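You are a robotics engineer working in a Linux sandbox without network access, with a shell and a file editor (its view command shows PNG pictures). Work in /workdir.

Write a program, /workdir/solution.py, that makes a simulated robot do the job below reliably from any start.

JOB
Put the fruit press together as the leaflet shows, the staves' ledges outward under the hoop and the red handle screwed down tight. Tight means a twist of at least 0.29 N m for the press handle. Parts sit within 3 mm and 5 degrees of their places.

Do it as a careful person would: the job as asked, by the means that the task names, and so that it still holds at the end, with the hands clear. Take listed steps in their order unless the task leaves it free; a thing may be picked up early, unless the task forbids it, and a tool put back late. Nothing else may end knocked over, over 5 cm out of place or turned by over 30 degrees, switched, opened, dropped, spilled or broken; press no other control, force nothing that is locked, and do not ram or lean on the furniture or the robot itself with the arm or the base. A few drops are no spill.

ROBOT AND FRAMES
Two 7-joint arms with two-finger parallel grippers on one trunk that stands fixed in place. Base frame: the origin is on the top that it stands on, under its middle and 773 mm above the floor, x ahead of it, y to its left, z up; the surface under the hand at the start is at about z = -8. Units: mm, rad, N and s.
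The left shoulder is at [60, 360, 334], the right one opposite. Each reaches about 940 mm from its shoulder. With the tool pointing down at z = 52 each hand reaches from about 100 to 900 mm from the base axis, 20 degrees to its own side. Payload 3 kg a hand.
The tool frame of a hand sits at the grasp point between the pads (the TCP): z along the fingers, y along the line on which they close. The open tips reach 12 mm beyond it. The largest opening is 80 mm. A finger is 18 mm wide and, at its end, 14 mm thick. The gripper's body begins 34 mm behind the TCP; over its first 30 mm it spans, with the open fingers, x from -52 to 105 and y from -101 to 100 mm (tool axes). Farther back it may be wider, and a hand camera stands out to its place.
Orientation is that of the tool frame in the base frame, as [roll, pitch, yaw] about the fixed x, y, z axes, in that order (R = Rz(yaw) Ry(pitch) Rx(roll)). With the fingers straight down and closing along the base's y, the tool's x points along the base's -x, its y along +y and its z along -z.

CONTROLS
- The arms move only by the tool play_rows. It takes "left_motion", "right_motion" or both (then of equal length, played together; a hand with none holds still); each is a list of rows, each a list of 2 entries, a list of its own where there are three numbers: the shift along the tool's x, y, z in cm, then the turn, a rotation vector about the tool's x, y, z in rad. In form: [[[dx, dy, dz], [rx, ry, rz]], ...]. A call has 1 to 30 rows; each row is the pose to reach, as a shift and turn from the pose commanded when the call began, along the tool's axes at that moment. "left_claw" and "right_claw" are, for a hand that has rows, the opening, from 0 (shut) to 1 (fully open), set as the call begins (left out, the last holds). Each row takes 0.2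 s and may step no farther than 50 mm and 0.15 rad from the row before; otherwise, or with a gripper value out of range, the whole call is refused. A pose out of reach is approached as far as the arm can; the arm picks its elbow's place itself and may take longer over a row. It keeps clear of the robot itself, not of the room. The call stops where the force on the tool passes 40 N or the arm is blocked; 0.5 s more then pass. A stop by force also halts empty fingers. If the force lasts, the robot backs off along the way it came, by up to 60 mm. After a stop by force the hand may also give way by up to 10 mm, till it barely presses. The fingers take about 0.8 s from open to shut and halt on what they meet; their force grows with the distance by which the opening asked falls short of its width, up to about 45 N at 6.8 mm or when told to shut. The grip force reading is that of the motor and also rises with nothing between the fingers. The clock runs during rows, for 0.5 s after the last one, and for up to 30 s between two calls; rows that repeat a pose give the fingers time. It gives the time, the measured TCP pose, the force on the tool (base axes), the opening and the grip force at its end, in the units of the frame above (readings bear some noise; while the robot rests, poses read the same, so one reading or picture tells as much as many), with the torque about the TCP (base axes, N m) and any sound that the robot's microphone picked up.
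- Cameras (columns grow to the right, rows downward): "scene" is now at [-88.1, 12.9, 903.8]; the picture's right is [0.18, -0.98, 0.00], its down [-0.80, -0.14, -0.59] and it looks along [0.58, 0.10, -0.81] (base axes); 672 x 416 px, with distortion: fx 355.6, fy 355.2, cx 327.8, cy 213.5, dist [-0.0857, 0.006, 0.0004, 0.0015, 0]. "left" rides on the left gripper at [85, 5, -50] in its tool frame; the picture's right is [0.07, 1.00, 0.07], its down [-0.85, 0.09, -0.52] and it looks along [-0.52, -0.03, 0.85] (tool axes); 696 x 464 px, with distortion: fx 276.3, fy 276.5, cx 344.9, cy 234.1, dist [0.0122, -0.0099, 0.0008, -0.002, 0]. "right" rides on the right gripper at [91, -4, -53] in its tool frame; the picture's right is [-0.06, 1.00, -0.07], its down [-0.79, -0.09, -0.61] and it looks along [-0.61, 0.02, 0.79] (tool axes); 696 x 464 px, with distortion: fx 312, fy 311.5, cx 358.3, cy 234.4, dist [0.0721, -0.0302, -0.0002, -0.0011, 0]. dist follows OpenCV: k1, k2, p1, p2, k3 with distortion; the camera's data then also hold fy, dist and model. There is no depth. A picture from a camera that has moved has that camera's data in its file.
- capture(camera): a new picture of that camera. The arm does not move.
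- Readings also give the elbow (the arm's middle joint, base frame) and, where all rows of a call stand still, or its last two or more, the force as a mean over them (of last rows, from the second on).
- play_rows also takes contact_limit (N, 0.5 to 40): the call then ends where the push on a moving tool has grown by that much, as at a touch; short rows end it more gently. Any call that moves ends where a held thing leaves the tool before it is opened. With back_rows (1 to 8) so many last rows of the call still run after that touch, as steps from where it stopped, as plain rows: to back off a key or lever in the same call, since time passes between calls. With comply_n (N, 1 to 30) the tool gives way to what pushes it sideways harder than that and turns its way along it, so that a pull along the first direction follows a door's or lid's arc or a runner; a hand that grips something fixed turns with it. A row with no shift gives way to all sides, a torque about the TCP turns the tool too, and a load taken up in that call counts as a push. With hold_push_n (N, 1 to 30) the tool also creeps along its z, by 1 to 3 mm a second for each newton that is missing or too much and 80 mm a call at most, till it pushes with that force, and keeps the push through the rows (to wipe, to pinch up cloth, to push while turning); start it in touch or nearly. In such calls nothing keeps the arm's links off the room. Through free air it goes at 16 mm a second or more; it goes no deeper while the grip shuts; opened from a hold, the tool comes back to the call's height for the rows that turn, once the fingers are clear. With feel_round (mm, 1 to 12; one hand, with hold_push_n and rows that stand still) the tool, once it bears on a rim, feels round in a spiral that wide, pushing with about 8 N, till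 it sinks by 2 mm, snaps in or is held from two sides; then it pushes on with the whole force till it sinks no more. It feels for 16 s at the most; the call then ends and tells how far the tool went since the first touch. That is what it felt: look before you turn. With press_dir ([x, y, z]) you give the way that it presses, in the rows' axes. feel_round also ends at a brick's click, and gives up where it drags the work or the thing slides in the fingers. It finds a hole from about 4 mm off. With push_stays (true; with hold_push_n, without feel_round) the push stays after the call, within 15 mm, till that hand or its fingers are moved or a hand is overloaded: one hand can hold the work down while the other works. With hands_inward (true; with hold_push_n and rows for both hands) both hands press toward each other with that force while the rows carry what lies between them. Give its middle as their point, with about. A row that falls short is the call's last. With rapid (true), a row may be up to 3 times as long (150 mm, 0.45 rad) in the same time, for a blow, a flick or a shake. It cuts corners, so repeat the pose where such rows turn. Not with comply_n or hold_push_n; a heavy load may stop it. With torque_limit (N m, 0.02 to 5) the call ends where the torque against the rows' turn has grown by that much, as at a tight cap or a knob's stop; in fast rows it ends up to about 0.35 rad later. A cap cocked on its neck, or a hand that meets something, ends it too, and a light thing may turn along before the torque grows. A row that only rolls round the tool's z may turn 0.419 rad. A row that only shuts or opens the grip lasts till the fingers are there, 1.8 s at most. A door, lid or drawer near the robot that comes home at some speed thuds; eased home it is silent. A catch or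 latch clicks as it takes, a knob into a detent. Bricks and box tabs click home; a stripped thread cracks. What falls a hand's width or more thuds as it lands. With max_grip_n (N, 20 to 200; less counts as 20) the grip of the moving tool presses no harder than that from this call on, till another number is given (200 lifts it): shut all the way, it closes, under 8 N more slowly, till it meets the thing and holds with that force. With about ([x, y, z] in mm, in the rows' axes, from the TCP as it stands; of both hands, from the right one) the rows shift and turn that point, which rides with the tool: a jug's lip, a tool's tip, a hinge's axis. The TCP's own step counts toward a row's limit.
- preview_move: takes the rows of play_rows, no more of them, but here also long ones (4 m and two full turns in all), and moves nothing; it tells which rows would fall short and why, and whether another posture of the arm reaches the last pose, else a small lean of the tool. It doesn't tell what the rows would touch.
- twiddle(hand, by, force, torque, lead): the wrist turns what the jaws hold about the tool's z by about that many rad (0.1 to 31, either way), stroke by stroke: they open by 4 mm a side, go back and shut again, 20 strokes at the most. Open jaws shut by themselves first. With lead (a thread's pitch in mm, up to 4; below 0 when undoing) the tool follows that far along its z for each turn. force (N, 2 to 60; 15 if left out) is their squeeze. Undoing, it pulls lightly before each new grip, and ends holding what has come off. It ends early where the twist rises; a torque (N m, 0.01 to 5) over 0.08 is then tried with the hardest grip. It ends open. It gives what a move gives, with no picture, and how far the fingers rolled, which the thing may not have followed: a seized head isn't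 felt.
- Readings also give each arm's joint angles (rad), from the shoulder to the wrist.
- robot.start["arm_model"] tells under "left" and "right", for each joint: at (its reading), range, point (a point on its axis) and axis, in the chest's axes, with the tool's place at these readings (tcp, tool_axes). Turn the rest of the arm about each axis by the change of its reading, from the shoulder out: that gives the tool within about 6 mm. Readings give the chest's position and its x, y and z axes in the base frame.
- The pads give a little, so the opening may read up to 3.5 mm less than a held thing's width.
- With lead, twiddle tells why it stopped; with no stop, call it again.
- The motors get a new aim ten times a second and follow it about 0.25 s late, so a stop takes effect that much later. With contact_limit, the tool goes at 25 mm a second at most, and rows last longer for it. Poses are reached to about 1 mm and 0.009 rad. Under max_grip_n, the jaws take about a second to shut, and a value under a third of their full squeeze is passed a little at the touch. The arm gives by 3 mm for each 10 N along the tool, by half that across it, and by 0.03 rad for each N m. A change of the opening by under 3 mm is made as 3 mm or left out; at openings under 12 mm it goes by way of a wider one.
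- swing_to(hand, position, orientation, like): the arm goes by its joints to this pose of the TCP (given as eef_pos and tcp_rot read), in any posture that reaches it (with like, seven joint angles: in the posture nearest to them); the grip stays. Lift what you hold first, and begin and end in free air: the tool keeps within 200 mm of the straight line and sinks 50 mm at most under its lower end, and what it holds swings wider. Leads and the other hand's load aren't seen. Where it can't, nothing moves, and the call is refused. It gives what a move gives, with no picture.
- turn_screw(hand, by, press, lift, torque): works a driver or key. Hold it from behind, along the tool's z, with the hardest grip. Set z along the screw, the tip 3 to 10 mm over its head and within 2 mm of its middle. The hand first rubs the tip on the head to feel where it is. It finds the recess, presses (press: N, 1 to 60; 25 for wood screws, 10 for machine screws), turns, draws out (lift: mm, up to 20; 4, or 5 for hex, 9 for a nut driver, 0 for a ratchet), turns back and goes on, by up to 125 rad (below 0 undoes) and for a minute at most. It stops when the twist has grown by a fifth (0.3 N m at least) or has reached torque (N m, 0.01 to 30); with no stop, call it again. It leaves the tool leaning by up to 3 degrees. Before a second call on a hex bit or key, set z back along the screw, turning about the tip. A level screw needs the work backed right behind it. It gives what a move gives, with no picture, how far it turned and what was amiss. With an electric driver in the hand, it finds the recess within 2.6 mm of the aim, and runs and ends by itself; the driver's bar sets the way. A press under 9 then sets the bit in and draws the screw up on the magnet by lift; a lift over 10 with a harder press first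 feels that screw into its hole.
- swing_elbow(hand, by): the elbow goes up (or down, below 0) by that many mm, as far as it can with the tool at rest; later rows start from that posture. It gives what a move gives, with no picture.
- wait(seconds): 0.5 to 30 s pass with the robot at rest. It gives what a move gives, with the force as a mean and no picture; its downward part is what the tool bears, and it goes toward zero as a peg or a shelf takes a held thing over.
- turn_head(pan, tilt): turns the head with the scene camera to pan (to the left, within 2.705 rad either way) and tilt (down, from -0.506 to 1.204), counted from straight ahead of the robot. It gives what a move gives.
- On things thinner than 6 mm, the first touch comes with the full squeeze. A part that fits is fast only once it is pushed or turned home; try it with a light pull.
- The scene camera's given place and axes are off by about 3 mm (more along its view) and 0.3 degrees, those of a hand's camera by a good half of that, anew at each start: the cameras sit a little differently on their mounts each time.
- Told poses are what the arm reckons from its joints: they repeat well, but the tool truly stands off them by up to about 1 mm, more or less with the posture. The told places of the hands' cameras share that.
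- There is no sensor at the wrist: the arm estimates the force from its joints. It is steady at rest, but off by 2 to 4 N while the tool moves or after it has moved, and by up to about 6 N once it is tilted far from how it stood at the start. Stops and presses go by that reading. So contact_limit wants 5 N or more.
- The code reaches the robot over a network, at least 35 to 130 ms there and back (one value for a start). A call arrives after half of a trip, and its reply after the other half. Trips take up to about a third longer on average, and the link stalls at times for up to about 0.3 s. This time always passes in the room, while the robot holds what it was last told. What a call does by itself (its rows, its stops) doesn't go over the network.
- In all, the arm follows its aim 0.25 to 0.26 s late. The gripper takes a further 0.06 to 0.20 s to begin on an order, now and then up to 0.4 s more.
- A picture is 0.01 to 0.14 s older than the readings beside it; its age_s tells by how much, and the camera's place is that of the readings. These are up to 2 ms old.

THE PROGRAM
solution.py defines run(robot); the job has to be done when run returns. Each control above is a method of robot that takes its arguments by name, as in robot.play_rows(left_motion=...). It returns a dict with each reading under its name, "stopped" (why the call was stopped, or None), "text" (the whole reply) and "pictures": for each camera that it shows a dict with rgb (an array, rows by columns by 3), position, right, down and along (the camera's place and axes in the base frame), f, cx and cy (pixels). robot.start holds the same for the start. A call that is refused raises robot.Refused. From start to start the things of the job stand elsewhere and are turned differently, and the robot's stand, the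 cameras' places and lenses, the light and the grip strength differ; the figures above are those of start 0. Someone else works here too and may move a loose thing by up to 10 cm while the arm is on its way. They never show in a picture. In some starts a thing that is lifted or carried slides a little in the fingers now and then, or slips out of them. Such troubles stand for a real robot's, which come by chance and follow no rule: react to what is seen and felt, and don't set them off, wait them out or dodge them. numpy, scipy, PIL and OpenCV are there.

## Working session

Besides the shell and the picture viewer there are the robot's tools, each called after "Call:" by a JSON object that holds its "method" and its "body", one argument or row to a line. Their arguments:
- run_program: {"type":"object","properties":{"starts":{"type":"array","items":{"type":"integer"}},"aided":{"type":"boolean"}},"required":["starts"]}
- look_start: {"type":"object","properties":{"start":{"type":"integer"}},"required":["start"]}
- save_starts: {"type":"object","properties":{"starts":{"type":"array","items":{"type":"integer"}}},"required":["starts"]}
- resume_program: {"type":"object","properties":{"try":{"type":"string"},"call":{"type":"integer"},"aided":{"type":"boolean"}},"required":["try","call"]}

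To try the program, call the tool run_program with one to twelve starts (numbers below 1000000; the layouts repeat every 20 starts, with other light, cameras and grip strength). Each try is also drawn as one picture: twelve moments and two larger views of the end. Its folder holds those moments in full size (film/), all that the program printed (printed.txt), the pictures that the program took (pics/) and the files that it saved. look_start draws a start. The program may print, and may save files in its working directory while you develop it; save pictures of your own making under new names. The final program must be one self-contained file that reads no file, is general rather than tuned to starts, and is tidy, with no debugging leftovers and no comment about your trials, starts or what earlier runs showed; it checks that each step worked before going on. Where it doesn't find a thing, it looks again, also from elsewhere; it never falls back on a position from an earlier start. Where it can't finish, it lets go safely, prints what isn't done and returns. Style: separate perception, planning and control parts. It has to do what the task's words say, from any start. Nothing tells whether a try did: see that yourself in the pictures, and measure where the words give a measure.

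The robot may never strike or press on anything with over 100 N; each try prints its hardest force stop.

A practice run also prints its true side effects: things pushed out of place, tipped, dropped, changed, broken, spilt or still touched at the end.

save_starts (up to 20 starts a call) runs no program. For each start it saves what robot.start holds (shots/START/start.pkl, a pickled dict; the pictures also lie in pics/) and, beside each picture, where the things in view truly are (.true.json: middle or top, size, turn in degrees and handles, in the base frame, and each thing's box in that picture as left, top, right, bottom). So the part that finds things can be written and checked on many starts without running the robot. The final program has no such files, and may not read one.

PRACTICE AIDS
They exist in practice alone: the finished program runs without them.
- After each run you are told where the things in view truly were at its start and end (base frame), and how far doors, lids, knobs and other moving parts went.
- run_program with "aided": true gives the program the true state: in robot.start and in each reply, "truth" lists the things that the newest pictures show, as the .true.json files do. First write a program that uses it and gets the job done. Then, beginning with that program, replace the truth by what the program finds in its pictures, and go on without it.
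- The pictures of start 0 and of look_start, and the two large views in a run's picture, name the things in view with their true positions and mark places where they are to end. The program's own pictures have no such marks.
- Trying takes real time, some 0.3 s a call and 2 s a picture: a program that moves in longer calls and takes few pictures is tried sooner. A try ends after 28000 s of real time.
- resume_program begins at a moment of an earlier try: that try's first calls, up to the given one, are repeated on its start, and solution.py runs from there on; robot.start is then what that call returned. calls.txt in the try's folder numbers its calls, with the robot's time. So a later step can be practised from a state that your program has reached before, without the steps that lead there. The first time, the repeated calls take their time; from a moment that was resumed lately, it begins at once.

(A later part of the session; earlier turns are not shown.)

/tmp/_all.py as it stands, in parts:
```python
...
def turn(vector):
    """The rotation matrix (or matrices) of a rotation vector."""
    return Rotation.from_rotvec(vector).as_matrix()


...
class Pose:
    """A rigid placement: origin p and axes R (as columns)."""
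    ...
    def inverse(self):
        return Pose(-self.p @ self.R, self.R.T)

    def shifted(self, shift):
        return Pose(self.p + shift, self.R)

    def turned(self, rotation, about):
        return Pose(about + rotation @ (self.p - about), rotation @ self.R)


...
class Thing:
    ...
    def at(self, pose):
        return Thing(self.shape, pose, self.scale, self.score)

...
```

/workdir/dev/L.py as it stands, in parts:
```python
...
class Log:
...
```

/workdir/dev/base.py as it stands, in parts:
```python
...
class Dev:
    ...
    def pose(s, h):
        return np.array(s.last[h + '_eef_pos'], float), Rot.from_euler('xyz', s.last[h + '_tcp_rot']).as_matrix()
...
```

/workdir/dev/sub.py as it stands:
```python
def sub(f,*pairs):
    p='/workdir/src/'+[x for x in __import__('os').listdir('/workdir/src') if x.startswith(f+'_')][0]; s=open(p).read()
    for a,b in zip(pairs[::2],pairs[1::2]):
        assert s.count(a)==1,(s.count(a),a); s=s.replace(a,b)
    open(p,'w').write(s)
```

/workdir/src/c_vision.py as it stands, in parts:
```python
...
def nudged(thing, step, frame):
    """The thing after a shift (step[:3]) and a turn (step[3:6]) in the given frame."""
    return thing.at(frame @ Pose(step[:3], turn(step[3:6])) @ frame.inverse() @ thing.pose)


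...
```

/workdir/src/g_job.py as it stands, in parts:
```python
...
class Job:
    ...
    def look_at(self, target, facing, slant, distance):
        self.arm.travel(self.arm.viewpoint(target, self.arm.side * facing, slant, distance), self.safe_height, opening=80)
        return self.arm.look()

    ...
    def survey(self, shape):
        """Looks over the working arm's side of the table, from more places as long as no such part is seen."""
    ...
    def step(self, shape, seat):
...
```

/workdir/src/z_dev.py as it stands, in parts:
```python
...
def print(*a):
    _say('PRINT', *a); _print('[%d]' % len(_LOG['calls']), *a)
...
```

```bash
cd /workdir; cat src/g_job.py src/z_dev.py; cat dev/L.py dev/lg dev/sub.py dev/build.sh
```

```text
# ======================================================================================================
# The job
# ======================================================================================================

TIGHT = 0.29


class Job:
    """Builds the press step by step. The right hand sets the staves, the left one everything else."""

    def __init__(self, robot):
        self.robot = robot
        self.left, self.right = Arm(robot, "left"), Arm(robot, "right")
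        self.arm = self.left
        self.pans = {}  # the pan as each arm's camera has it
        self.to_do, self.done = assembly_order(), []
        self.loose, self.survey_views, self.failed_grasps = [], [], []

    # ---- what is where

    @property
    def pan(self):
        return self.pans[self.arm]

    @property
    def press(self):
        return [self.pan, *(seated(shape, seat, self.pan) for shape, seat in self.done)]

    @property
    def safe_height(self):
        return self.pan.top[2] + 45 if self.arm in self.pans else 230

    def look_at(self, target, facing, slant, distance):
        self.arm.travel(self.arm.viewpoint(target, self.arm.side * facing, slant, distance), self.safe_height, opening=80)
        return self.arm.look()

    def use(self, arm):
        """Makes this the working arm, with the other one out of the way and the pan measured."""
        self.park(self.left if arm is self.right else self.right)
        self.arm = arm
        if arm not in self.pans:
            self.measure_pan()

    @staticmethod
    def park(arm):
        home = Pose((470, 500 * arm.side, 330), tool_axes(arm.side * np.pi / 2))
        if not arm.is_at(home, 20, 0.2):
            arm.travel(home, 290)
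            arm.straighten()

    def measure_pan(self):
        other = next(iter(self.pans.values()), None)
        scales = [other.scale] if other else np.arange(0.88, 1.08, 0.035)
        for x, y in ((520, 0), (560, 180), (560, -180), (700, 0)):
            spot = other.pose.p if other else np.array([x, y, -5.0])
            views = [self.look_at(spot, 1.57, 0.0, 420)]
            pan = find_pan(views[0], spot, spot[2], scales)
            if pan:
                views += [self.look_at(pan.world(RING_TOP * Z), *where) for where in
                          ((3.0, 0.05, 250), (1.57, 0.75, 250), (0.1, 0.45, 215), (0.1, 0.1, 400))]
                pan, self.arm.mount_error = calibrate(pan, views, 0.003 if other else 0.1)
                if pan.score > 0.6:
                    self.pans[self.arm] = pan
                    return
        raise Trouble("the pan is not to be seen")

    def track_pan(self, view, held=()):
        """Brings the pan's pose up to date from a picture."""
        pan = fit(self.pan, [view], (5, 5, 0, 0, 0, 0.08), [*self.press[1:], *held], tries=400)
        if pan.score < 0.4:
            raise Trouble("the pan is not where it was")
        self.pans[self.arm] = pan

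    def wanted(self, shape):
        return sum(other is shape for other, _ in self.to_do)

    def survey(self, shape):
        """Looks over the working arm's side of the table, from more places as long as no such part is seen."""
        self.loose = [thing for thing in self.loose if (thing.shape is STAVE) != (shape is STAVE)]
        for shift in ((0, 0), (130, 0), (-90, 0), (0, 150), (60, -150)):
            centre = self.pan.pose.p + (shift[0], (300 + shift[1]) * self.arm.side, 0)
            if shape is STAVE:
                views = [self.look_at(centre + (-30, 0, 50), facing, 0.72, 350) for facing in (0.45, -0.1)]
                found = find_standing_staves(views, self.pan, centre, 290, self.press)
            else:
                views = [self.look_at(centre + (x, 40, 0), 0.5, slant, 380) for x, slant in ((-50, 0.1), (60, 0.3))]
                plans = [PlanView(view, centre, 380) for view in views]
                found = [part for kind in (DRAIN, HOOP, PLATE, BLOCK, WASHER, HANDLE) if self.wanted(kind)
                         for part in find_flat_parts(kind, plans, self.pan, self.press)[:self.wanted(kind)]]
            if any(thing.shape is shape for thing in found):
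                self.loose, self.survey_views = self.loose + found, views
                return
        raise Trouble("it is not to be seen")

    # ---- picking up

    def others(self, thing):
        return self.press + [other for other in self.loose if other is not thing]

    def best_grasp(self, thing, obstacles):
        costs = [(grasp_cost(grasp, obstacles, 0.6 * self.arm.side, self.failed_grasps), grasp)
                 for grasp in grasps_on(thing)]
        return min(costs, key=lambda pair: pair[0])

    def pick(self, shape):
        """Takes a loose part of this shape and tells its pose in the tool frame."""
        arm = self.arm
        if not any(thing.shape is shape for thing in self.loose):
            self.survey(shape)
        thing = min((thing for thing in self.loose if thing.shape is shape),
                    key=lambda thing: self.best_grasp(thing, self.others(thing))[0] - thing.pose.p[0] / 25)
        obstacles = self.others(thing)
        grasp = self.best_grasp(thing, obstacles)[1]
        arm.travel(grasp.pose.shifted(-28 * grasp.pose.z), self.safe_height, opening=grasp.opening)
        self.loose.remove(thing)
        thing = self.look_closely(thing, obstacles)
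        grasp = min((g for g in grasps_on(thing) if g.opening == grasp.opening),
                    key=lambda g: angle_between(g.pose.x, grasp.pose.x))
        arm.move(grasp.pose.shifted(-21 * grasp.pose.z))
        self.failed_grasps.append(grasp.pose)
        if arm.touch(grasp.pose, 7, 4) > 2.5:
            raise Trouble("the fingers met something on the way down")
        arm.grip(grasp.width)
        self.failed_grasps.pop()
        return arm.pose.inverse() @ thing.pose

    def look_closely(self, thing, obstacles):
        view = self.arm.look()
        tilt = 0 if thing.shape is STAVE else 0.15
        spread = (5, 5, 2, tilt, tilt, 0.15 * (thing.shape in (STAVE, HOOP, HANDLE)))
        near = fit(thing, [view], spread, obstacles)
        if near.score < 0.4:
            raise Trouble("it is not where it was")
        if norm(near.top - thing.top) < 3:
            near = refine(near, [view, *self.survey_views], spread, obstacles, reaches=(2, 1.5))
        return near

    # ---- putting in place

    def held(self, shape, in_hand):
        return Thing(shape, self.arm.pose @ in_hand, self.pan.scale)

    def check_hold(self, shape, in_hand):
        """Looks at the held part and the pan together, and tells the part's pose in the tool frame."""
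        view = self.arm.look()
        held = fit_held(self.held(shape, in_hand), view, self.arm.pose)
        if held.score < 0.35:
            raise Trouble("it is not seen between the fingers")
        self.track_pan(view, [held])
        return self.arm.pose.inverse() @ held.pose

    def over_seat(self, shape, seat, in_hand, z):
        """The tool pose that holds the part over its seat with its underside at z."""
        goal = seated(shape, seat, self.pan).pose
        return carried_to(self.arm.pose, self.held(shape, in_hand), goal.shifted((z - goal.p[2]) * Z))

    def check_seated(self, shape, seat):
        view = self.arm.look()
        goal = seated(shape, seat, self.pan)
        self.track_pan(view, [goal])
        goal = seated(shape, seat, self.pan)
        turning = 1.6 if shape is HANDLE else 0.1 * (shape in (STAVE, HOOP))
        part = fit(goal.at(goal.pose.shifted(3 * Z)), [view], (1, 1, 6, 0.04, 0.04, turning), self.press)
        if part.score < 0.35 or norm(part.middle - goal.middle) > 2.5:
            print("NOT SEATED", part.score, part.middle - goal.middle)

    def set_stave(self, seat):
        arm, ring = self.arm, self.pan.world(RING_TOP * Z)[2]
        in_hand = self.pick(STAVE)
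        high = self.over_seat(STAVE, seat, in_hand, ring + 88)
        arm.travel(high, high.p[2], way_round(arm.pose.p, high.p, self.pan.pose.p, 75))
        in_hand = self.check_hold(STAVE, in_hand)
        nudges = (0, 0, 0.5, -0.5, 0.25, -0.25, 0.9, -0.9, 0, 1.3, -1.3, 0.6, -0.6)
        for nudge in nudges:
            arm.move(self.over_seat(STAVE, seat, in_hand, ring + 5), 20)
            in_hand = self.check_hold(STAVE, in_hand)
            aim = seat @ Pose(nudge * X)
            arm.move(self.over_seat(STAVE, aim, in_hand, ring + 2.5))
            arm.touch(self.over_seat(STAVE, aim, in_hand, ring - 4.5), 6, 1.5)
            if self.held(STAVE, in_hand).pose.p[2] < ring - 3:
                break
            arm.rise(arm.pose.p[2] + 4)
        else:
            raise Trouble("it does not go into its slot")
        arm.open(arm.width + 10)
        arm.move(arm.aim.shifted(15 * Z))
        self.check_seated(STAVE, seat)

    def set_hoop(self, seat):
        arm, tops = self.arm, self.pan.world((FLOOR + STAVE.height) * Z)[2]
        in_hand = self.pick(HOOP)
        if in_hand.x[0] < 0:
            in_hand = in_hand @ Pose(R=turn(np.pi * Z))
        high = self.over_seat(HOOP, seat, in_hand, self.pan.top[2] + 30)
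        arm.travel(high, high.p[2])
        in_hand = self.check_hold(HOOP, in_hand)
        ledges = self.pan.world(seat.p)[2]
        for nudge in (0 * X, 0 * X, X, -X, Y, -Y):
            arm.move(self.over_seat(HOOP, seat, in_hand, tops + 8), 15)
            in_hand = self.check_hold(HOOP, in_hand)
            arm.move(self.over_seat(HOOP, seat.shifted(nudge), in_hand, tops + 4))
            if arm.touch(self.over_seat(HOOP, seat.shifted(nudge), in_hand, ledges + 0.5)) < 6:
                break
        else:
            raise Trouble("it does not go over the staves")
        arm.open(arm.width + 14)
        arm.move(arm.aim.shifted(70 * Z))
        self.check_seated(HOOP, seat)

    def thread(self, shape, seat):
        """Takes a part and lowers it onto the spindle as far as it or the hand can go."""
        arm, tip = self.arm, self.pan.top[2]
        in_hand = self.pick(shape)
        high = self.over_seat(shape, seat, in_hand, tip + 22)
        high = high.turned(turn(wrap(0.6 - facing_of(high.R)) * Z), self.pan.pose.p)
        arm.travel(high, high.p[2])
        for attempt in range(4):
            in_hand = self.check_hold(shape, in_hand)
            above = self.over_seat(shape, seat, in_hand, tip + 3)
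            arm.move(above)
            depth = min(tip + 2.5 - self.pan.world(seat.p)[2], above.p[2] - (tip - 30))
            down = above.shifted(-depth * Z)
            if depth - arm.touch(down, 6, 4) < 9 and attempt:
                arm.feel_for_hole(4)
                arm.touch(arm.aim.shifted((down.p[2] - arm.aim.p[2]) * Z), 6, 4)
            if above.p[2] - arm.pose.p[2] >= 9:
                return in_hand
            arm.move(above.shifted(15 * Z))
        raise Trouble("it does not go onto the spindle")

    def stack(self, shape, seat):
        arm = self.arm
        self.thread(shape, seat)
        arm.open(arm.width + 14)
        arm.rise(self.pan.top[2] + 25)
        self.check_seated(shape, seat)

    def screw_handle(self, seat):
        arm = self.arm
        self.thread(HANDLE, seat)
        half = np.pi - 1e-4
        for _ in range(20):
            arm.open(80)
            arm.roll(-half)
            arm.grip(2 * HANDLE.tubes[0][1] * self.pan.scale)
            if any(arm.roll(half / 4, THREAD_PITCH / 8, 0.2, torque_limit=0.4) or arm.torque[2] > 0.3 for _ in range(4)):
                break
        arm._play([arm.aim.shifted(-6 * Z)] * 2)
        for _ in range(25):
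            arm.roll(0.04, 0, 0.02)
            if arm.torque[2] > 0.7:
                break
        arm.open(80)
        arm.rise(self.pan.top[2] + 25)
        self.check_seated(HANDLE, seat)

    # ---- the whole

    def step(self, shape, seat):
        self.use(self.right if shape is STAVE else self.left)
        if shape is STAVE:
            self.set_stave(seat)
        elif shape is HOOP:
            self.set_hoop(seat)
        elif shape is HANDLE:
            self.screw_handle(seat)
        else:
            self.stack(shape, seat)

    def recover(self, shape):
        self.arm.look()
        if self.arm.held_width:
            raise Trouble("stuck")
        self.arm.open(self.arm.width + 10)
        self.arm.rise(self.safe_height)
        self.survey(shape)

    def build(self):
        while self.to_do:
            shape, seat = self.to_do[0]
            for _ in range(3):
                try:
                    self.step(shape, seat)
                    break
                except (Trouble, self.robot.Refused) as trouble:
                    print(f"{shape.name}: {trouble}")
                    self.recover(shape)
            else:
                raise Trouble("it failed again and again")
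            self.done.append(self.to_do.pop(0))


def run(robot):
    job = Job(robot)
    try:
        job.build()
    except (Trouble, robot.Refused) as trouble:
        print(f"Stopped: {trouble}. Not done:", ", ".join(shape.name for shape, _ in job.to_do))
    job.park(job.arm)


# ---------------------------------------------------------------- development wrapper
import pickle, sys, traceback, time as _time
np.set_printoptions(precision=2, suppress=True, linewidth=200)
_LOG = {'calls': [], 'fits': [], 'views': {}}
_TXT = []
def _say(*a):
    _TXT.append('[%d] ' % len(_LOG['calls']) + ' '.join(str(x) for x in a))
_print = print
def print(*a):
    _say('PRINT', *a); _print('[%d]' % len(_LOG['calls']), *a)
def _strip(o):
    o = dict(o); o['pictures'] = {k: {a: b for a, b in p.items() if a != 'rgb'} for k, p in o.get('pictures', {}).items()}; return o
class _Proxy:
    def __init__(s, r): s._r = r; s.start = r.start; s.Refused = r.Refused; _LOG['start'] = _strip(r.start)
    def __getattr__(s, name):
        def call(**kw):
            try: o = getattr(s._r, name)(**kw)
            except s.Refused as e:
                _LOG['calls'].append((name, kw, {'refused': str(e)})); _say('REFUSED', name, e); raise
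            _LOG['calls'].append((name, kw, _strip(o)))
            if name == 'capture':
                cv2.imwrite('c%04d.png' % len(_LOG['calls']), o['pictures'][kw['camera']]['rgb'][:, :, ::-1]); _say('capture', kw['camera'])
            else:
                h = kw.get('hand') or ('left' if 'left_motion' in kw else 'right')
                _say('  ', name[:5], h[0], len(kw.get(h + '_motion', [])), {k[-9:]: round(v, 2) for k, v in kw.items() if isinstance(v, (int, float))}, 't=%.0f' % o['clock'], o[h + '_eef_pos'], o[h + '_tcp_rot'], 'F', o[h + '_contact_force'], 'Tz', o[h + '_torque'][2], 'w', o[h + '_width'], o[h + '_finger_force'], 'q', np.round(o[h + '_joint angles'], 1).tolist(), (o['stopped'] or '')[:110])
            return o
        return call
_look = Arm.look
def _look2(s):
    v = _look(s); v.n = len(_LOG['calls']); _LOG['views'][v.n] = (s.name, s.pose.p, s.pose.R, s.width, s.mount_error.p, s.mount_error.R); return v
Arm.look = _look2
def _t(t): return (t.shape.name, t.pose.p, t.pose.R, t.scale, float(t.score))
_refine = refine
def refine(thing, views, prior, blockers=(), *a, **k):
    r = _refine(thing, views, prior, blockers, *a, **k); f = sys._getframe(1)
    if f.f_code.co_name == 'fit': f = f.f_back
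    _LOG['fits'].append((len(_LOG['calls']), f.f_code.co_name, [v.n for v in views], _t(thing), _t(r), [_t(b) for b in blockers]))
    if not f.f_code.co_name.startswith('find') or r.score > .4:
        _say('fit', f.f_code.co_name, r.shape.name, '%.2f' % r.score, r.pose.p, 'moved', r.pose.p - thing.pose.p, 'tilt %.1f yaw %.1f' % (np.degrees(r.tilt), np.degrees(heading(r.pose.x))))
    return r
_calibrate = calibrate
def calibrate(*a):
    p, m = _calibrate(*a); _say('CAL', p.pose.p, '%.4f %.2f %.1f' % (p.scale, p.score, np.degrees(heading(p.pose.x))), m.p, rotvec(m.R) * 1000); return p, m
_step = Job.step
def _step2(s, shape, seat):
    _say('STEP', len(s.done), shape.name); _LOG['job'] = len(s.done); return _step(s, shape, seat)
Job.step = _step2
_run = run
def run(robot):
    t0 = _time.time()
    try: _run(_Proxy(robot))
    except Exception: _say(traceback.format_exc()); _print(traceback.format_exc()[-600:])
    finally:
        pickle.dump(_LOG, open('log.pkl', 'wb')); open('log.txt', 'w').write('\n'.join(_TXT) + '\n')
        _print('last step', _LOG.get('job'), 'calls', len(_LOG['calls']), 'real %.0f' % (_time.time() - t0))
from lib import *
SH={s.name:s for s in (PAN,STAVE,HOOP,HANDLE,DRAIN,PLATE,BLOCK,WASHER)}
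def T(t): return Thing(SH[t[0]],Pose(t[1],t[2]),t[3],t[4])
class Log:
    def __init__(s,name):
        s.d=name if '/' in name else '/workdir/runs/%s_start%s'%tuple(name.split('_')); s.name=s.d.split('/')[-1].replace('start',''); s.L=pickle.load(open(s.d+'/log.pkl','rb')); s.calls=s.L['calls']; s.fits=s.L['fits']; s.c={}
    def view(s,n):
        if n not in s.c:
            h,p,R,w,mp,mR=s.L['views'][n]; o=s.calls[n-1][2]; pic=dict(o['pictures'][h]); pic['rgb']=cv2.imread(s.d+'/c%04d.png'%n)[:,:,::-1]
            v=View(pic,Thing(finger_shape(w),Pose(p,R)),Pose(mp,mR)); v.n=n; v.rgb=pic['rgb']; v.tool=Pose(p,R); v.truth=o.get('truth'); v.hand=h
            if len(s.c)>12: s.c.pop(next(iter(s.c)))
            s.c[n]=v
        return s.c[n]
    def truth(s,n): return s.calls[n-1][2].get('truth') or []
def logs(*runs): return [Log(d) for r in runs for d in sorted(glob.glob('/workdir/runs/%s_*'%r),key=lambda d:int(d.split('start')[1])) if os.path.exists(d+'/log.pkl')]
if __name__=='__main__':
    # L.py scale cols run_start:n[:crop] ...
    sc,cols=float(sys.argv[1]),int(sys.argv[2]); ims=[]
    for a in sys.argv[3:]:
        a=a.split(':'); l=Log(a[0])
        for n in map(int,a[1].split(',')):
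            v=l.view(n); F=[f for f in l.fits if n in f[2] and f[0]<=n+6 and (f[4][4]>.4 or not f[1].startswith('find')) and f[4][0] in SH]
            crop=None if len(a)<3 or not a[2] else (170,90,530,450) if a[2]=='c' else tuple(map(int,a[2].split(',')))
            P=[T(f[4]).world(v.visible_edges(T(f[4]),[T(b) for b in f[5] if b[0] in SH])[:,0]) for f in F] if len(a)<4 else []
            im=draw(v,P,sc,crop); cv2.putText(im,'%s:%d '%(a[0],n)+' '.join('%s %.2f'%(f[4][0][:3],f[4][4]) for f in F[:6]),(3,13),0,.45,(0,255,0),1); ims.append(im)
    montage(ims,cols)
#!/bin/sh
# lg run_start from to
d=/workdir/runs/$(echo $1 | sed 's/_/_start/')
awk -v a=$2 -v b=$3 '{n=substr($1,2)+0; if (n>=a && n<=b) print}' $d/log.txt | grep -v 'fit find' | sed "s/  */ /g; s/play_ //; s/'//g; s/, / /g; s/{} //; s/stopped in //" | cut -c1-${4:-210}
def sub(f,*pairs):
    p='/workdir/src/'+[x for x in __import__('os').listdir('/workdir/src') if x.startswith(f+'_')][0]; s=open(p).read()
    for a,b in zip(pairs[::2],pairs[1::2]):
        assert s.count(a)==1,(s.count(a),a); s=s.replace(a,b)
    open(p,'w').write(s)
#!/bin/sh
cd /workdir
if [ "$1" = final ]; then cat src/[a-y]_*.py > solution.py; else cat src/[a-z]_*.py > solution.py; fi
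python3 -c "import solution" && wc -l solution.py
```

```bash
cd /workdir/dev; python3 L.py 1 2 014_3:157,167 014_5:148,166
```

```text
(no output)
```

View /workdir/v/a.png

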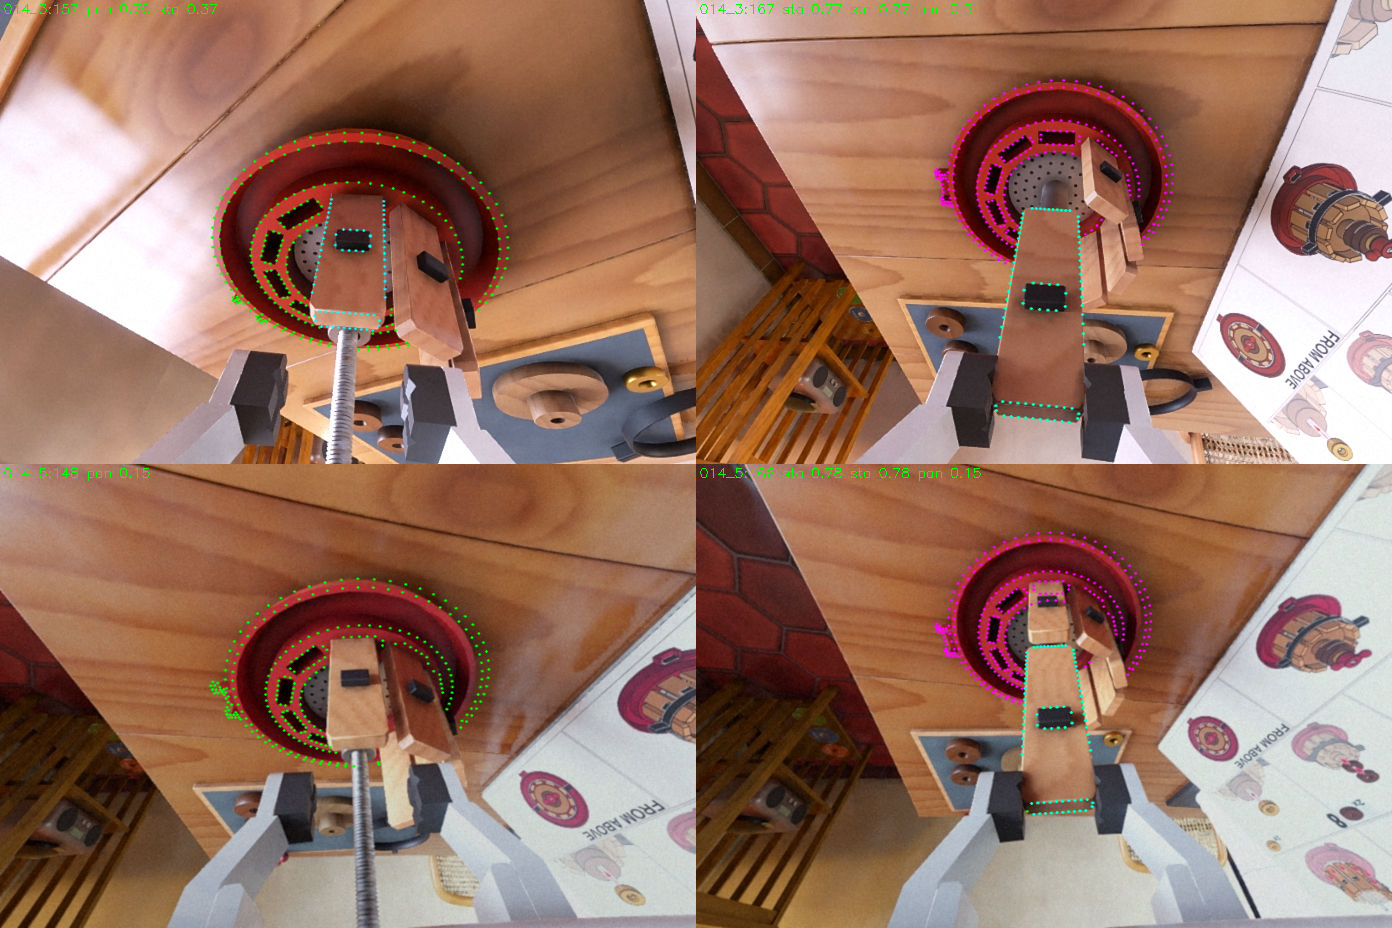

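```bash
cd /workdir/dev; python3 -c "
from L import *
l=Log('014_5')
print([ '%.1e'%(np.linalg.det(f[4][2])-1) for f in l.fits if f[4][0]=='pan'])
"; ./lg 014_5 60 95 200
```

```text
['4.4e-15', '3.8e-14', '4.7e-15', '4.1e-14', '3.7e-13', '3.3e-12', '3.0e-11', '2.7e-10', '2.4e-09', '2.2e-08', '2.0e-07', '1.8e-06', '1.6e-05', '1.4e-04', '1.3e-03', '1.2e-02', '1.1e-01', '1.1e-01']
[60] capture right
[61] r 5 {ight_claw: 0.52} t=107 [637.1 -225.2 194.1] [3.14 0.157 0.094] F [2.1 0.6 -1.0] Tz 0.03 w 42.0 0.1 q [0.2 0.4 0.1 1.9 -0.0 1.0 -3.0] 
[62] r 5 t=109 [637.5 -224.7 114.7] [3.14 0.157 0.094] F [0.3 -1.3 0.9] Tz -0.13 w 42.0 0.1 q [0.2 0.5 0.1 1.9 -0.0 0.9 -3.0] 
[63] capture right
[63] fit look_closely stave 0.78 [ 631.73 -226.13 -2.13] moved [-0.72 -0.11 -0.39] tilt 0.0 yaw 5.7
[63] fit look_closely stave 0.83 [ 632.55 -226.03 -1.51] moved [0.82 0.1 0.62] tilt 0.0 yaw 5.4
[64] r 2 t=110 [636.1 -224.9 108.1] [3.14 0.155 0.094] F [1.9 0.9 2.3] Tz -0.02 w 42.0 0.1 q [0.2 0.5 0.1 1.9 -0.0 0.8 -3.0] 
[65] r 7 {act_limit: 7} t=112 [632.7 -225.5 87.4] [3.14 0.157 0.094] F [2.5 -0.3 0.8] Tz -0.11 w 42.0 0.0 q [0.2 0.5 0.1 1.9 -0.0 0.8 -3.0] 
[66] r 1 {ight_claw: 0.0} t=114 [632.8 -225.5 87.4] [3.14 0.155 0.094] F [2.5 0.0 0.8] Tz -0.11 w 24.8 35.1 q [0.2 0.5 0.1 1.9 -0.0 0.8 -3.0] 
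[67] r 20 t=118 [514.4 -56.9 196.2] [-3.141 0.159 -1.796] F [1.7 -0.4 -0.2] Tz -0.03 w 24.8 35.0 q [0.5 0.1 0.1 2.3 0.2 0.6 -0.9] 
[68] r 16 t=122 [476.3 101.1 196.6] [3.14 0.152 2.464] F [-0.7 1.7 -1.1] Tz -0.09 w 24.8 35.4 q [1.0 0.4 -0.2 1.9 -0.1 0.8 1.6] 
[69] r 2 t=123 [476.3 101.1 196.5] [3.14 0.152 2.455] F [-1.3 1.6 -2.1] Tz -0.14 w 24.8 34.5 q [1.0 0.4 -0.2 1.9 -0.1 0.8 1.6] 
[70] capture right
[70] fit fit_held stave 0.72 [477.24 101.3 107.19] moved [ 0.01 0.19 -0.02] tilt 0.8 yaw 140.5
[70] fit fit_held stave 0.72 [477.22 101.3 107.23] moved [0.09 0.62 0.44] tilt 0.8 yaw 140.2
[70] fit track_pan pan 0.85 [517.14 68.14 -9.82] moved [0.03 0.15 0. ] tilt 0.0 yaw 14.9
[71] r 6 t=125 [477.1 101.3 113.6] [-3.129 0.152 2.466] F [1.4 0.4 0.1] Tz -0.04 w 24.8 34.8 q [1.0 0.5 -0.1 1.9 -0.1 0.7 1.6] 
[72] capture right
[72] fit fit_held stave 0.74 [477.18 100.68 24.26] moved [ 0.5 -0.26 -0.04] tilt 0.2 yaw 141.4
[72] fit fit_held stave 0.73 [477.17 100.66 24.28] moved [ 0.64 -0.27 0.26] tilt 0.2 yaw 141.0
[72] fit track_pan pan 0.83 [516.93 68.42 -9.82] moved [-0.07 0.08 0. ] tilt 0.0 yaw 14.7
[73] r 2 t=126 [476.9 101.8 111.6] [-3.129 0.152 2.457] F [1.3 0.3 0.0] Tz -0.07 w 24.8 34.8 q [1.0 0.5 -0.1 1.9 -0.1 0.7 1.7] 
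[74] r 6 {act_limit: 6} t=128 [476.9 101.7 104.9] [-3.129 0.152 2.457] F [2.2 -0.4 0.2] Tz 0.09 w 24.8 34.8 q [1.0 0.5 -0.1 1.9 -0.1 0.7 1.7] 
[75] r 1 {ight_claw: 0.43} t=129 [476.9 101.7 104.9] [-3.129 0.152 2.457] F [2.5 -0.2 0.1] Tz 0.09 w 34.8 0.0 q [1.0 0.5 -0.1 1.9 -0.1 0.7 1.7] 
[76] r 2 t=130 [476.7 102.3 119.5] [-3.129 0.152 2.457] F [1.1 -0.7 -0.7] Tz -0.19 w 34.8 0.0 q [1.0 0.5 -0.1 1.9 -0.1 0.7 1.7] 
[77] capture right
[77] fit track_pan pan 0.81 [516.92 68.4 -9.82] moved [ 0.2 -0.03 0. ] tilt 0.0 yaw 14.7
[77] fit check_seated stave 0.76 [477.04 100.39 2.99] moved [-0.43 0.1 0.04] tilt 0.4 yaw 140.5
[77] STEP 2 stave
[78] r 20 {ight_claw: 0.52} t=134 [525.3 -89.4 193.9] [-3.136 0.164 -1.674] F [1.2 1.7 -0.3] Tz 0.0 w 42.0 0.0 q [0.4 0.1 0.1 2.3 0.2 0.6 -1.1] 
[79] r 13 {ight_claw: 0.52} t=138 [561.8 -233.0 194.5] [-3.136 0.158 -0.057] F [0.5 1.0 0.8] Tz -0.03 w 42.0 0.0 q [0.1 0.2 0.1 2.2 0.0 0.9 -2.9] 
[80] r 5 t=139 [562.0 -232.8 114.1] [-3.136 0.158 -0.059] F [0.1 0.6 1.7] Tz -0.06 w 42.0 0.1 q [0.2 0.3 0.1 2.2 0.0 0.7 -2.9] 
[81] capture right
[81] fit look_closely stave 0.80 [ 556.73 -232.42 -2.21] moved [0.83 0.03 0.49] tilt 0.0 yaw -4.2
[81] fit look_closely stave 0.83 [ 557.02 -232.56 -2.02] moved [ 0.3 -0.14 0.19] tilt 0.0 yaw -3.7
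[82] r 2 t=140 [561.0 -232.8 107.5] [-3.136 0.158 -0.059] F [1.4 0.3 2.0] Tz -0.14 w 42.0 0.1 q [0.2 0.3 0.1 2.2 0.0 0.7 -2.9] 
[83] r 7 {act_limit: 7} t=142 [557.5 -232.2 86.7] [-3.136 0.158 -0.059] F [0.5 -0.7 1.7] Tz -0.02 w 42.0 0.0 q [0.2 0.4 0.1 2.2 0.0 0.7 -2.9] 
[84] r 1 {ight_claw: 0.0} t=143 [557.5 -232.2 86.7] [-3.136 0.157 -0.068] F [-1.1 -1.9 1.7] Tz -0.14 w 24.8 35.0 q [0.2 0.4 0.1 2.2 0.0 0.7 -2.9] 
[85] r 20 t=148 [501.3 -47.6 196.9] [-3.14 0.159 -1.974] F [3.1 0.7 -0.5] Tz -0.13 w 24.8 35.1 q [0.5 0.1 0.1 2.3 0.1 0.5 -0.7] 
[86] r 10 t=151 [465.2 71.1 196.2] [-3.134 0.155 3.083] F [1.4 -2.5 -1.5] Tz -0.16 w 24.8 35.2 q [0.9 0.3 -0.0 2.1 -0.2 0.7 1.0] 
[87] r 2 t=152 [465.2 71.1 196.5] [-3.134 0.155 3.083] F [0.8 -2.3 -1.3] Tz -0.18 w 24.8 35.3 q [0.9 0.3 -0.0 2.1 -0.2 0.7 1.0] 
[88] capture right
[88] fit fit_held stave 0.72 [465.96 71.72 108.11] moved [-0.61 -0.13 0.18] tilt 0.7 yaw 176.1
[88] fit fit_held stave 0.71 [465.94 71.7 108.14] moved [-1.08 0.27 0.42] tilt 0.7 yaw 176.1
[88] fit track_pan pan 0.84 [517.32 68.34 -9.82] moved [ 0.4 -0.27 0. ] tilt 0.0 yaw 14.9
[89] r 6 t=154 [465.2 72.3 112.6] [-3.124 0.155 3.093] F [0.1 0.5 -0.7] Tz -0.09 w 24.8 35.3 q [0.9 0.4 -0.0 2.1 -0.2 0.5 1.1] 
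[90] capture right
[90] fit fit_held stave 0.75 [466. 71.67 24.01] moved [-0.28 0.08 0.25] tilt 0.2 yaw 176.9
[90] fit fit_held stave 0.75 [465.98 71.65 24.04] moved [-0.32 0.31 0.56] tilt 0.2 yaw 176.9
[90] fit track_pan pan 0.84 [516.98 68.02 -9.82] moved [ 0.11 -0.01 0. ] tilt 0.0 yaw 15.1
[91] r 2 t=155 [464.3 71.9 110.3] [-3.125 0.155 3.093] F [1.0 -0.1 -0.1] Tz -0.05 w 24.8 34.7 q [0.9 0.4 -0.0 2.1 -0.2 0.5 1.1] 
[92] r 6 {act_limit: 6} t=156 [464.7 71.5 104.5] [-3.126 0.155 3.091] F [1.1 -0.3 3.8] Tz 0.07 w 24.8 34.7 q [0.9 0.4 -0.1 2.1 -0.2 0.5 1.1] 
[93] r 1 {ight_claw: 0.43} t=157 [464.7 71.7 104.9] [-3.128 0.155 3.099] F [1.5 1.1 2.4] Tz -0.07 w 34.8 0.0 q [0.9 0.4 -0.0 2.1 -0.2 0.5 1.1] 
[94] r 2 t=158 [464.1 71.5 118.6] [-3.126 0.156 3.101] F [1.9 1.2 -2.9] Tz -0.13 w 34.8 0.0 q [0.9 0.4 -0.0 2.1 -0.2 0.5 1.1] 
[95] capture right
[95] fit track_pan pan 0.80 [516.9 68.2 -9.82] moved [ 0.16 0.19 -0. ] tilt 0.0 yaw 14.9
[95] fit check_seated stave 0.71 [465.71 70.84 3.07] moved [-0.32 -0.2 0.58] tilt 0.1 yaw 177.0
[95] STEP 3 stave
```

```bash
cd /workdir/dev; python3 - <<'E'
from sub import sub
sub('c','''    return thing.at(frame @ Pose(step[:3], turn(step[3:6])) @ frame.inverse() @ thing.pose)''',
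'''    return thing.at(thing.pose.turned(turn(frame.R @ step[3:6]), frame.p).shifted(frame.R @ step[:3]))''')
sub('g','''views = [self.look_at(spot, 1.57, 0.0, 420)]''','''views = [self.look_at(spot, 1.57, 0.3, 420)]''',
'''((3.0, 0.05, 250), (1.57, 0.75, 250)''','''((3.0, 0.5, 250), (1.57, 0.75, 250)''',
'''        self.survey(shape)

    def build''','''        if self.arm in self.pans:
            self.survey(shape)

    def build''')
E
./build.sh
```

```text
1273 solution.py
```

Call:
{"method": "run_program", "body": {
  "starts": [0,1,2,3,4,5],
  "aided": true
}}

```text
start 0: the program ran to its end; ended at 230 s after 158 calls; force stops 0; side effects: press stave is still touched; picture: runs/015_start0/film.png
truly, at the start (base frame, mm): fruit press pan middle [571.0, 49.0, 67.0], turned 111.0 degrees; press drain plate middle [552.0, 426.0, 28.0], turned -160.0 degrees; press stave middle [409.0, -303.0, 41.0], turned 84.0 degrees; press stave middle [400.0, -226.0, 41.0], turned 93.0 degrees; press stave middle [399.0, -159.0, 41.0], turned 81.0 degrees; press stave middle [477.0, -318.0, 41.0], turned 88.0 degrees; press stave middle [512.0, -237.0, 41.0], turned 86.0 degrees; press stave middle [468.0, -151.0, 41.0], turned 107.0 degrees; press stave middle [556.0, -312.0, 41.0], turned 102.0 degrees; press stave middle [586.0, -241.0, 41.0], turned 92.0 degrees; press stave middle [551.0, -154.0, 41.0], turned 95.0 degrees; press stave middle [661.0, -226.0, 41.0], turned 101.0 degrees; press hoop middle [376.0, 427.0, 6.0], turned -153.0 degrees; pressing plate middle [527.0, 293.0, 13.0], turned 2.0 degrees; round press block middle [666.0, 306.0, 6.0], turned -122.0 degrees; round press block middle [537.0, 525.0, 3.0], turned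 -147.0 degrees
truly, at the end (base frame, mm): fruit press pan middle [571.0, 49.0, 67.0], turned 111.0 degrees; press drain plate middle [566.0, 47.0, 33.0], turned -156.0 degrees; press stave middle [409.0, -303.0, 41.0], turned 84.0 degrees; press stave middle [400.0, -226.0, 41.0], turned 93.0 degrees; press stave middle [399.0, -159.0, 41.0], turned 81.0 degrees; press stave middle [476.0, -318.0, 41.0], turned 88.0 degrees; press stave middle [512.0, -237.0, 41.0], turned 86.0 degrees; press stave middle [468.0, -151.0, 41.0], turned 107.0 degrees; press stave middle [556.0, -312.0, 41.0], turned 102.0 degrees; press stave middle [471.0, -509.0, 290.0], turned 0.0 degrees; press stave middle [551.0, -155.0, 41.0], turned 95.0 degrees; press stave middle [523.0, 75.0, 46.0], turned -123.0 degrees; press hoop middle [376.0, 427.0, 6.0], turned -153.0 degrees; pressing plate middle [527.0, 293.0, 13.0], turned 2.0 degrees; round press block middle [666.0, 306.0, 6.0], turned -122.0 degrees; round press block middle [537.0, 525.0, 3.0], turned -147.0 degrees
[153] stave: it does not go into its slot
[154] Stopped: stuck. Not done: stave, stave, stave, stave, stave, stave, stave, stave, stave, hoop, pressing plate, block, block, washer, handle
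last step 2 calls 158 real 251

start 1: the program ran to its end; ended at 420 s after 278 calls; force stops 0; side effects: press hoop is still touched; picture: runs/015_start1/film.png
truly, at the start (base frame, mm): fruit press pan middle [584.0, -1.0, 70.0], turned 115.0 degrees; press drain plate middle [672.0, 335.0, 30.0], turned -50.0 degrees; press stave middle [482.0, -367.0, 44.0], turned 77.0 degrees; press stave middle [449.0, -278.0, 44.0], turned 94.0 degrees; press stave middle [448.0, -202.0, 44.0], turned 84.0 degrees; press stave middle [516.0, -375.0, 44.0], turned 95.0 degrees; press stave middle [514.0, -300.0, 44.0], turned 85.0 degrees; press stave middle [544.0, -215.0, 44.0], turned 87.0 degrees; press stave middle [597.0, -367.0, 44.0], turned 74.0 degrees; press stave middle [590.0, -300.0, 44.0], turned 86.0 degrees; press stave middle [620.0, -218.0, 44.0], turned 87.0 degrees; press stave middle [676.0, -298.0, 44.0], turned 94.0 degrees; press hoop middle [520.0, 347.0, 8.0], turned 111.0 degrees; pressing plate middle [581.0, 223.0, 15.0], turned -76.0 degrees; round press block middle [741.0, 242.0, 8.0], turned 148.0 degrees; round press block middle [769.0, 462.0, 0.0], turned -78.0 degrees
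truly, at the end (base frame, mm): fruit press pan middle [584.0, -1.0, 70.0], turned 115.0 degrees; press drain plate middle [579.0, -3.0, 35.0], turned -45.0 degrees; press stave middle [557.0, 44.0, 48.0], turned -155.0 degrees; press stave middle [589.0, 47.0, 48.0], turned 169.0 degrees; press stave middle [617.0, 32.0, 48.0], turned 133.0 degrees; press stave middle [630.0, 3.0, 48.0], turned 97.0 degrees; press stave middle [624.0, -29.0, 48.0], turned 61.0 degrees; press stave middle [601.0, -51.0, 48.0], turned 24.0 degrees; press stave middle [541.0, -39.0, 48.0], turned -47.0 degrees; press stave middle [440.0, 387.0, 281.0], turned -35.0 degrees; press stave middle [527.0, -10.0, 48.0], turned -83.0 degrees; press stave middle [534.0, 22.0, 48.0], turned -119.0 degrees; press hoop middle [470.0, 430.0, 323.0], turned 90.0 degrees; pressing plate middle [581.0, 223.0, 15.0], turned -76.0 degrees; round press block middle [741.0, 242.0, 8.0], turned 148.0 degrees; round press block middle [769.0, 462.0, 0.0], turned -78.0 degrees
[274] hoop: it does not go over the staves
[275] Stopped: stuck. Not done: hoop, pressing plate, block, block, washer, handle
last step 11 calls 278 real 454

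start 2: the program ran to its end; ended at 270 s after 194 calls; force stops 0; side effects: press stave is still touched; picture: runs/015_start2/film.png
truly, at the start (base frame, mm): fruit press pan middle [471.0, -31.0, 74.0], turned 104.0 degrees; press drain plate middle [534.0, 299.0, 36.0], turned -123.0 degrees; press stave middle [327.0, -411.0, 48.0], turned 89.0 degrees; press stave middle [341.0, -338.0, 48.0], turned 103.0 degrees; press stave middle [367.0, -246.0, 48.0], turned 84.0 degrees; press stave middle [444.0, -403.0, 48.0], turned 104.0 degrees; press stave middle [434.0, -334.0, 48.0], turned 84.0 degrees; press stave middle [459.0, -248.0, 48.0], turned 81.0 degrees; press stave middle [480.0, -426.0, 48.0], turned 73.0 degrees; press stave middle [486.0, -340.0, 48.0], turned 73.0 degrees; press stave middle [517.0, -263.0, 48.0], turned 84.0 degrees; press stave middle [558.0, -349.0, 48.0], turned 68.0 degrees; press hoop middle [387.0, 367.0, 12.0], turned 89.0 degrees; pressing plate middle [500.0, 207.0, 21.0], turned -131.0 degrees; round press block middle [637.0, 141.0, 13.0], turned -153.0 degrees; round press block middle [657.0, 225.0, 13.0], turned 62.0 degrees
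truly, at the end (base frame, mm): fruit press pan middle [471.0, -31.0, 74.0], turned 104.0 degrees; press drain plate middle [466.0, -32.0, 40.0], turned -118.0 degrees; press stave middle [327.0, -411.0, 48.0], turned 89.0 degrees; press stave middle [341.0, -338.0, 48.0], turned 103.0 degrees; press stave middle [367.0, -246.0, 48.0], turned 84.0 degrees; press stave middle [444.0, -403.0, 48.0], turned 104.0 degrees; press stave middle [434.0, -334.0, 48.0], turned 84.0 degrees; press stave middle [459.0, -248.0, 48.0], turned 81.0 degrees; press stave middle [469.0, -511.0, 290.0], turned 0.0 degrees; press stave middle [423.0, -60.0, 53.0], turned -58.0 degrees; press stave middle [415.0, -29.0, 53.0], turned -94.0 degrees; press stave middle [427.0, 0.0, 53.0], turned -130.0 degrees; press hoop middle [387.0, 367.0, 12.0], turned 89.0 degrees; pressing plate middle [500.0, 207.0, 21.0], turned -131.0 degrees; round press block middle [637.0, 141.0, 13.0], turned -153.0 degrees; round press block middle [657.0, 225.0, 13.0], turned 62.0 degrees
[190] stave: it does not go into its slot
[191] Stopped: stuck. Not done: stave, stave, stave, stave, stave, stave, stave, hoop, pressing plate, block, block, washer, handle
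last step 4 calls 194 real 293

start 3: the program ran to its end; ended at 454 s after 297 calls; force stops 0; side effects: press hoop is still touched; picture: runs/015_start3/film.png
truly, at the start (base frame, mm): fruit press pan middle [509.0, 59.0, 69.0], turned 86.0 degrees; press drain plate middle [580.0, 394.0, 29.0], turned 137.0 degrees; press stave middle [397.0, -326.0, 43.0], turned 83.0 degrees; press stave middle [400.0, -240.0, 43.0], turned 98.0 degrees; press stave middle [435.0, -172.0, 43.0], turned 86.0 degrees; press stave middle [473.0, -341.0, 43.0], turned 92.0 degrees; press stave middle [510.0, -251.0, 43.0], turned 92.0 degrees; press stave middle [481.0, -176.0, 43.0], turned 85.0 degrees; press stave middle [566.0, -334.0, 43.0], turned 88.0 degrees; press stave middle [548.0, -269.0, 43.0], turned 86.0 degrees; press stave middle [588.0, -166.0, 43.0], turned 95.0 degrees; press stave middle [629.0, -256.0, 43.0], turned 88.0 degrees; press hoop middle [376.0, 404.0, 6.0], turned -160.0 degrees; pressing plate middle [467.0, 281.0, 14.0], turned 112.0 degrees; round press block middle [643.0, 248.0, 7.0], turned 90.0 degrees; round press block middle [641.0, 317.0, 7.0], turned 94.0 degrees
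truly, at the end (base frame, mm): fruit press pan middle [509.0, 59.0, 69.0], turned 86.0 degrees; press drain plate middle [503.0, 59.0, 34.0], turned 141.0 degrees; press stave middle [537.0, 99.0, 47.0], turned 139.0 degrees; press stave middle [508.0, 111.0, 47.0], turned 176.0 degrees; press stave middle [554.0, 72.0, 47.0], turned 104.0 degrees; press stave middle [552.0, 40.0, 47.0], turned 68.0 degrees; press stave middle [500.0, 8.0, 47.0], turned -4.0 degrees; press stave middle [531.0, 15.0, 47.0], turned 32.0 degrees; press stave middle [454.0, 47.0, 47.0], turned -76.0 degrees; press stave middle [470.0, 20.0, 47.0], turned -40.0 degrees; press stave middle [456.0, 79.0, 47.0], turned -112.0 degrees; press stave middle [477.0, 103.0, 47.0], turned -148.0 degrees; press hoop middle [470.0, 430.0, 326.0], turned -90.0 degrees; pressing plate middle [467.0, 281.0, 14.0], turned 112.0 degrees; round press block middle [643.0, 248.0, 7.0], turned 90.0 degrees; round press block middle [641.0, 317.0, 7.0], turned 94.0 degrees
[252] hoop: the fingers shut to 0 mm, not to 11 mm
[294] hoop: it does not go over the staves
[295] Stopped: stuck. Not done: hoop, pressing plate, block, block, washer, handle
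last step 11 calls 297 real 478

start 4: the program ran to its end; ended at 426 s after 279 calls; force stops 0; side effects: press hoop is still touched; picture: runs/015_start4/film.png
truly, at the start (base frame, mm): fruit press pan middle [585.0, -59.0, 70.0], turned 81.0 degrees; press drain plate middle [631.0, 362.0, 31.0], turned -135.0 degrees; press stave middle [424.0, -409.0, 44.0], turned 98.0 degrees; press stave middle [421.0, -313.0, 44.0], turned 76.0 degrees; press stave middle [456.0, -243.0, 44.0], turned 85.0 degrees; press stave middle [499.0, -400.0, 44.0], turned 94.0 degrees; press stave middle [502.0, -349.0, 44.0], turned 101.0 degrees; press stave middle [554.0, -241.0, 44.0], turned 65.0 degrees; press stave middle [568.0, -407.0, 44.0], turned 75.0 degrees; press stave middle [581.0, -342.0, 44.0], turned 93.0 degrees; press stave middle [624.0, -253.0, 44.0], turned 81.0 degrees; press stave middle [662.0, -324.0, 44.0], turned 81.0 degrees; press hoop middle [468.0, 391.0, 5.0], turned -169.0 degrees; pressing plate middle [612.0, 188.0, 15.0], turned 50.0 degrees; round press block middle [719.0, 190.0, 8.0], turned -77.0 degrees; round press block middle [722.0, 301.0, 8.0], turned 144.0 degrees
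truly, at the end (base frame, mm): fruit press pan middle [585.0, -59.0, 70.0], turned 81.0 degrees; press drain plate middle [579.0, -58.0, 35.0], turned -131.0 degrees; press stave middle [588.0, -7.0, 49.0], turned 171.0 degrees; press stave middle [616.0, -22.0, 49.0], turned 135.0 degrees; press stave middle [630.0, -50.0, 49.0], turned 99.0 degrees; press stave middle [625.0, -82.0, 49.0], turned 63.0 degrees; press stave middle [603.0, -105.0, 49.0], turned 27.0 degrees; press stave middle [571.0, -109.0, 49.0], turned -9.0 degrees; press stave middle [543.0, -94.0, 49.0], turned -45.0 degrees; press stave middle [529.0, -66.0, 49.0], turned -81.0 degrees; press stave middle [534.0, -35.0, 49.0], turned -118.0 degrees; press stave middle [557.0, -12.0, 49.0], turned -153.0 degrees; press hoop middle [469.0, 431.0, 323.0], turned -90.0 degrees; pressing plate middle [612.0, 188.0, 15.0], turned 50.0 degrees; round press block middle [719.0, 190.0, 8.0], turned -77.0 degrees; round press block middle [722.0, 301.0, 8.0], turned 144.0 degrees
[276] hoop: it is not seen between the fingers
[277] Stopped: stuck. Not done: hoop, pressing plate, block, block, washer, handle
last step 11 calls 279 real 444

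start 5: the program ran to its end; ended at 639 s after 443 calls; force stops 0; side effects: none; picture: runs/015_start5/film.png
truly, at the start (base frame, mm): fruit press pan middle [523.0, 70.0, 70.0], turned 105.0 degrees; press drain plate middle [496.0, 453.0, 29.0], turned -22.0 degrees; press stave middle [407.0, -341.0, 43.0], turned 103.0 degrees; press stave middle [394.0, -249.0, 43.0], turned 98.0 degrees; press stave middle [432.0, -151.0, 43.0], turned 80.0 degrees; press stave middle [483.0, -333.0, 43.0], turned 95.0 degrees; press stave middle [476.0, -254.0, 43.0], turned 103.0 degrees; press stave middle [478.0, -159.0, 43.0], turned 94.0 degrees; press stave middle [557.0, -317.0, 43.0], turned 101.0 degrees; press stave middle [559.0, -234.0, 43.0], turned 86.0 degrees; press stave middle [553.0, -164.0, 43.0], turned 77.0 degrees; press stave middle [635.0, -226.0, 43.0], turned 96.0 degrees; press hoop middle [383.0, 383.0, 5.0], turned -69.0 degrees; pressing plate middle [497.0, 307.0, 13.0], turned 70.0 degrees; round press block middle [598.0, 286.0, 5.0], turned -121.0 degrees; round press block middle [593.0, 357.0, 5.0], turned 53.0 degrees
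truly, at the end (base frame, mm): fruit press pan middle [523.0, 70.0, 70.0], turned 105.0 degrees; press drain plate middle [517.0, 68.0, 34.0], turned -18.0 degrees; press stave middle [537.0, 119.0, 48.0], turned 159.0 degrees; press stave middle [503.0, 120.0, 48.0], turned -165.0 degrees; press stave middle [563.0, 98.0, 48.0], turned 123.0 degrees; press stave middle [531.0, 16.0, 48.0], turned 15.0 degrees; press stave middle [570.0, 64.0, 48.0], turned 86.0 degrees; press stave middle [559.0, 34.0, 48.0], turned 51.0 degrees; press stave middle [498.0, 18.0, 48.0], turned -21.0 degrees; press stave middle [463.0, 71.0, 48.0], turned -93.0 degrees; press stave middle [472.0, 39.0, 48.0], turned -57.0 degrees; press stave middle [475.0, 102.0, 48.0], turned -129.0 degrees; press hoop middle [517.0, 68.0, 74.0], turned -76.0 degrees; pressing plate middle [517.0, 69.0, 79.0], turned 73.0 degrees; round press block middle [517.0, 68.0, 101.0], turned -133.0 degrees; round press block middle [517.0, 68.0, 115.0], turned 57.0 degrees
[289] NOT SEATED 0.6819317172129807 [-0.57  0.55  3.78]
[303] NOT SEATED 0.32469730535782765 [-0.82 -0.93 10.28]
[317] NOT SEATED 0.6198726249454167 [0.68 0.66 2.71]
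[345] NOT SEATED 0.605180438216947 [-0.07  0.27  2.53]
last step 16 calls 443 real 906
```

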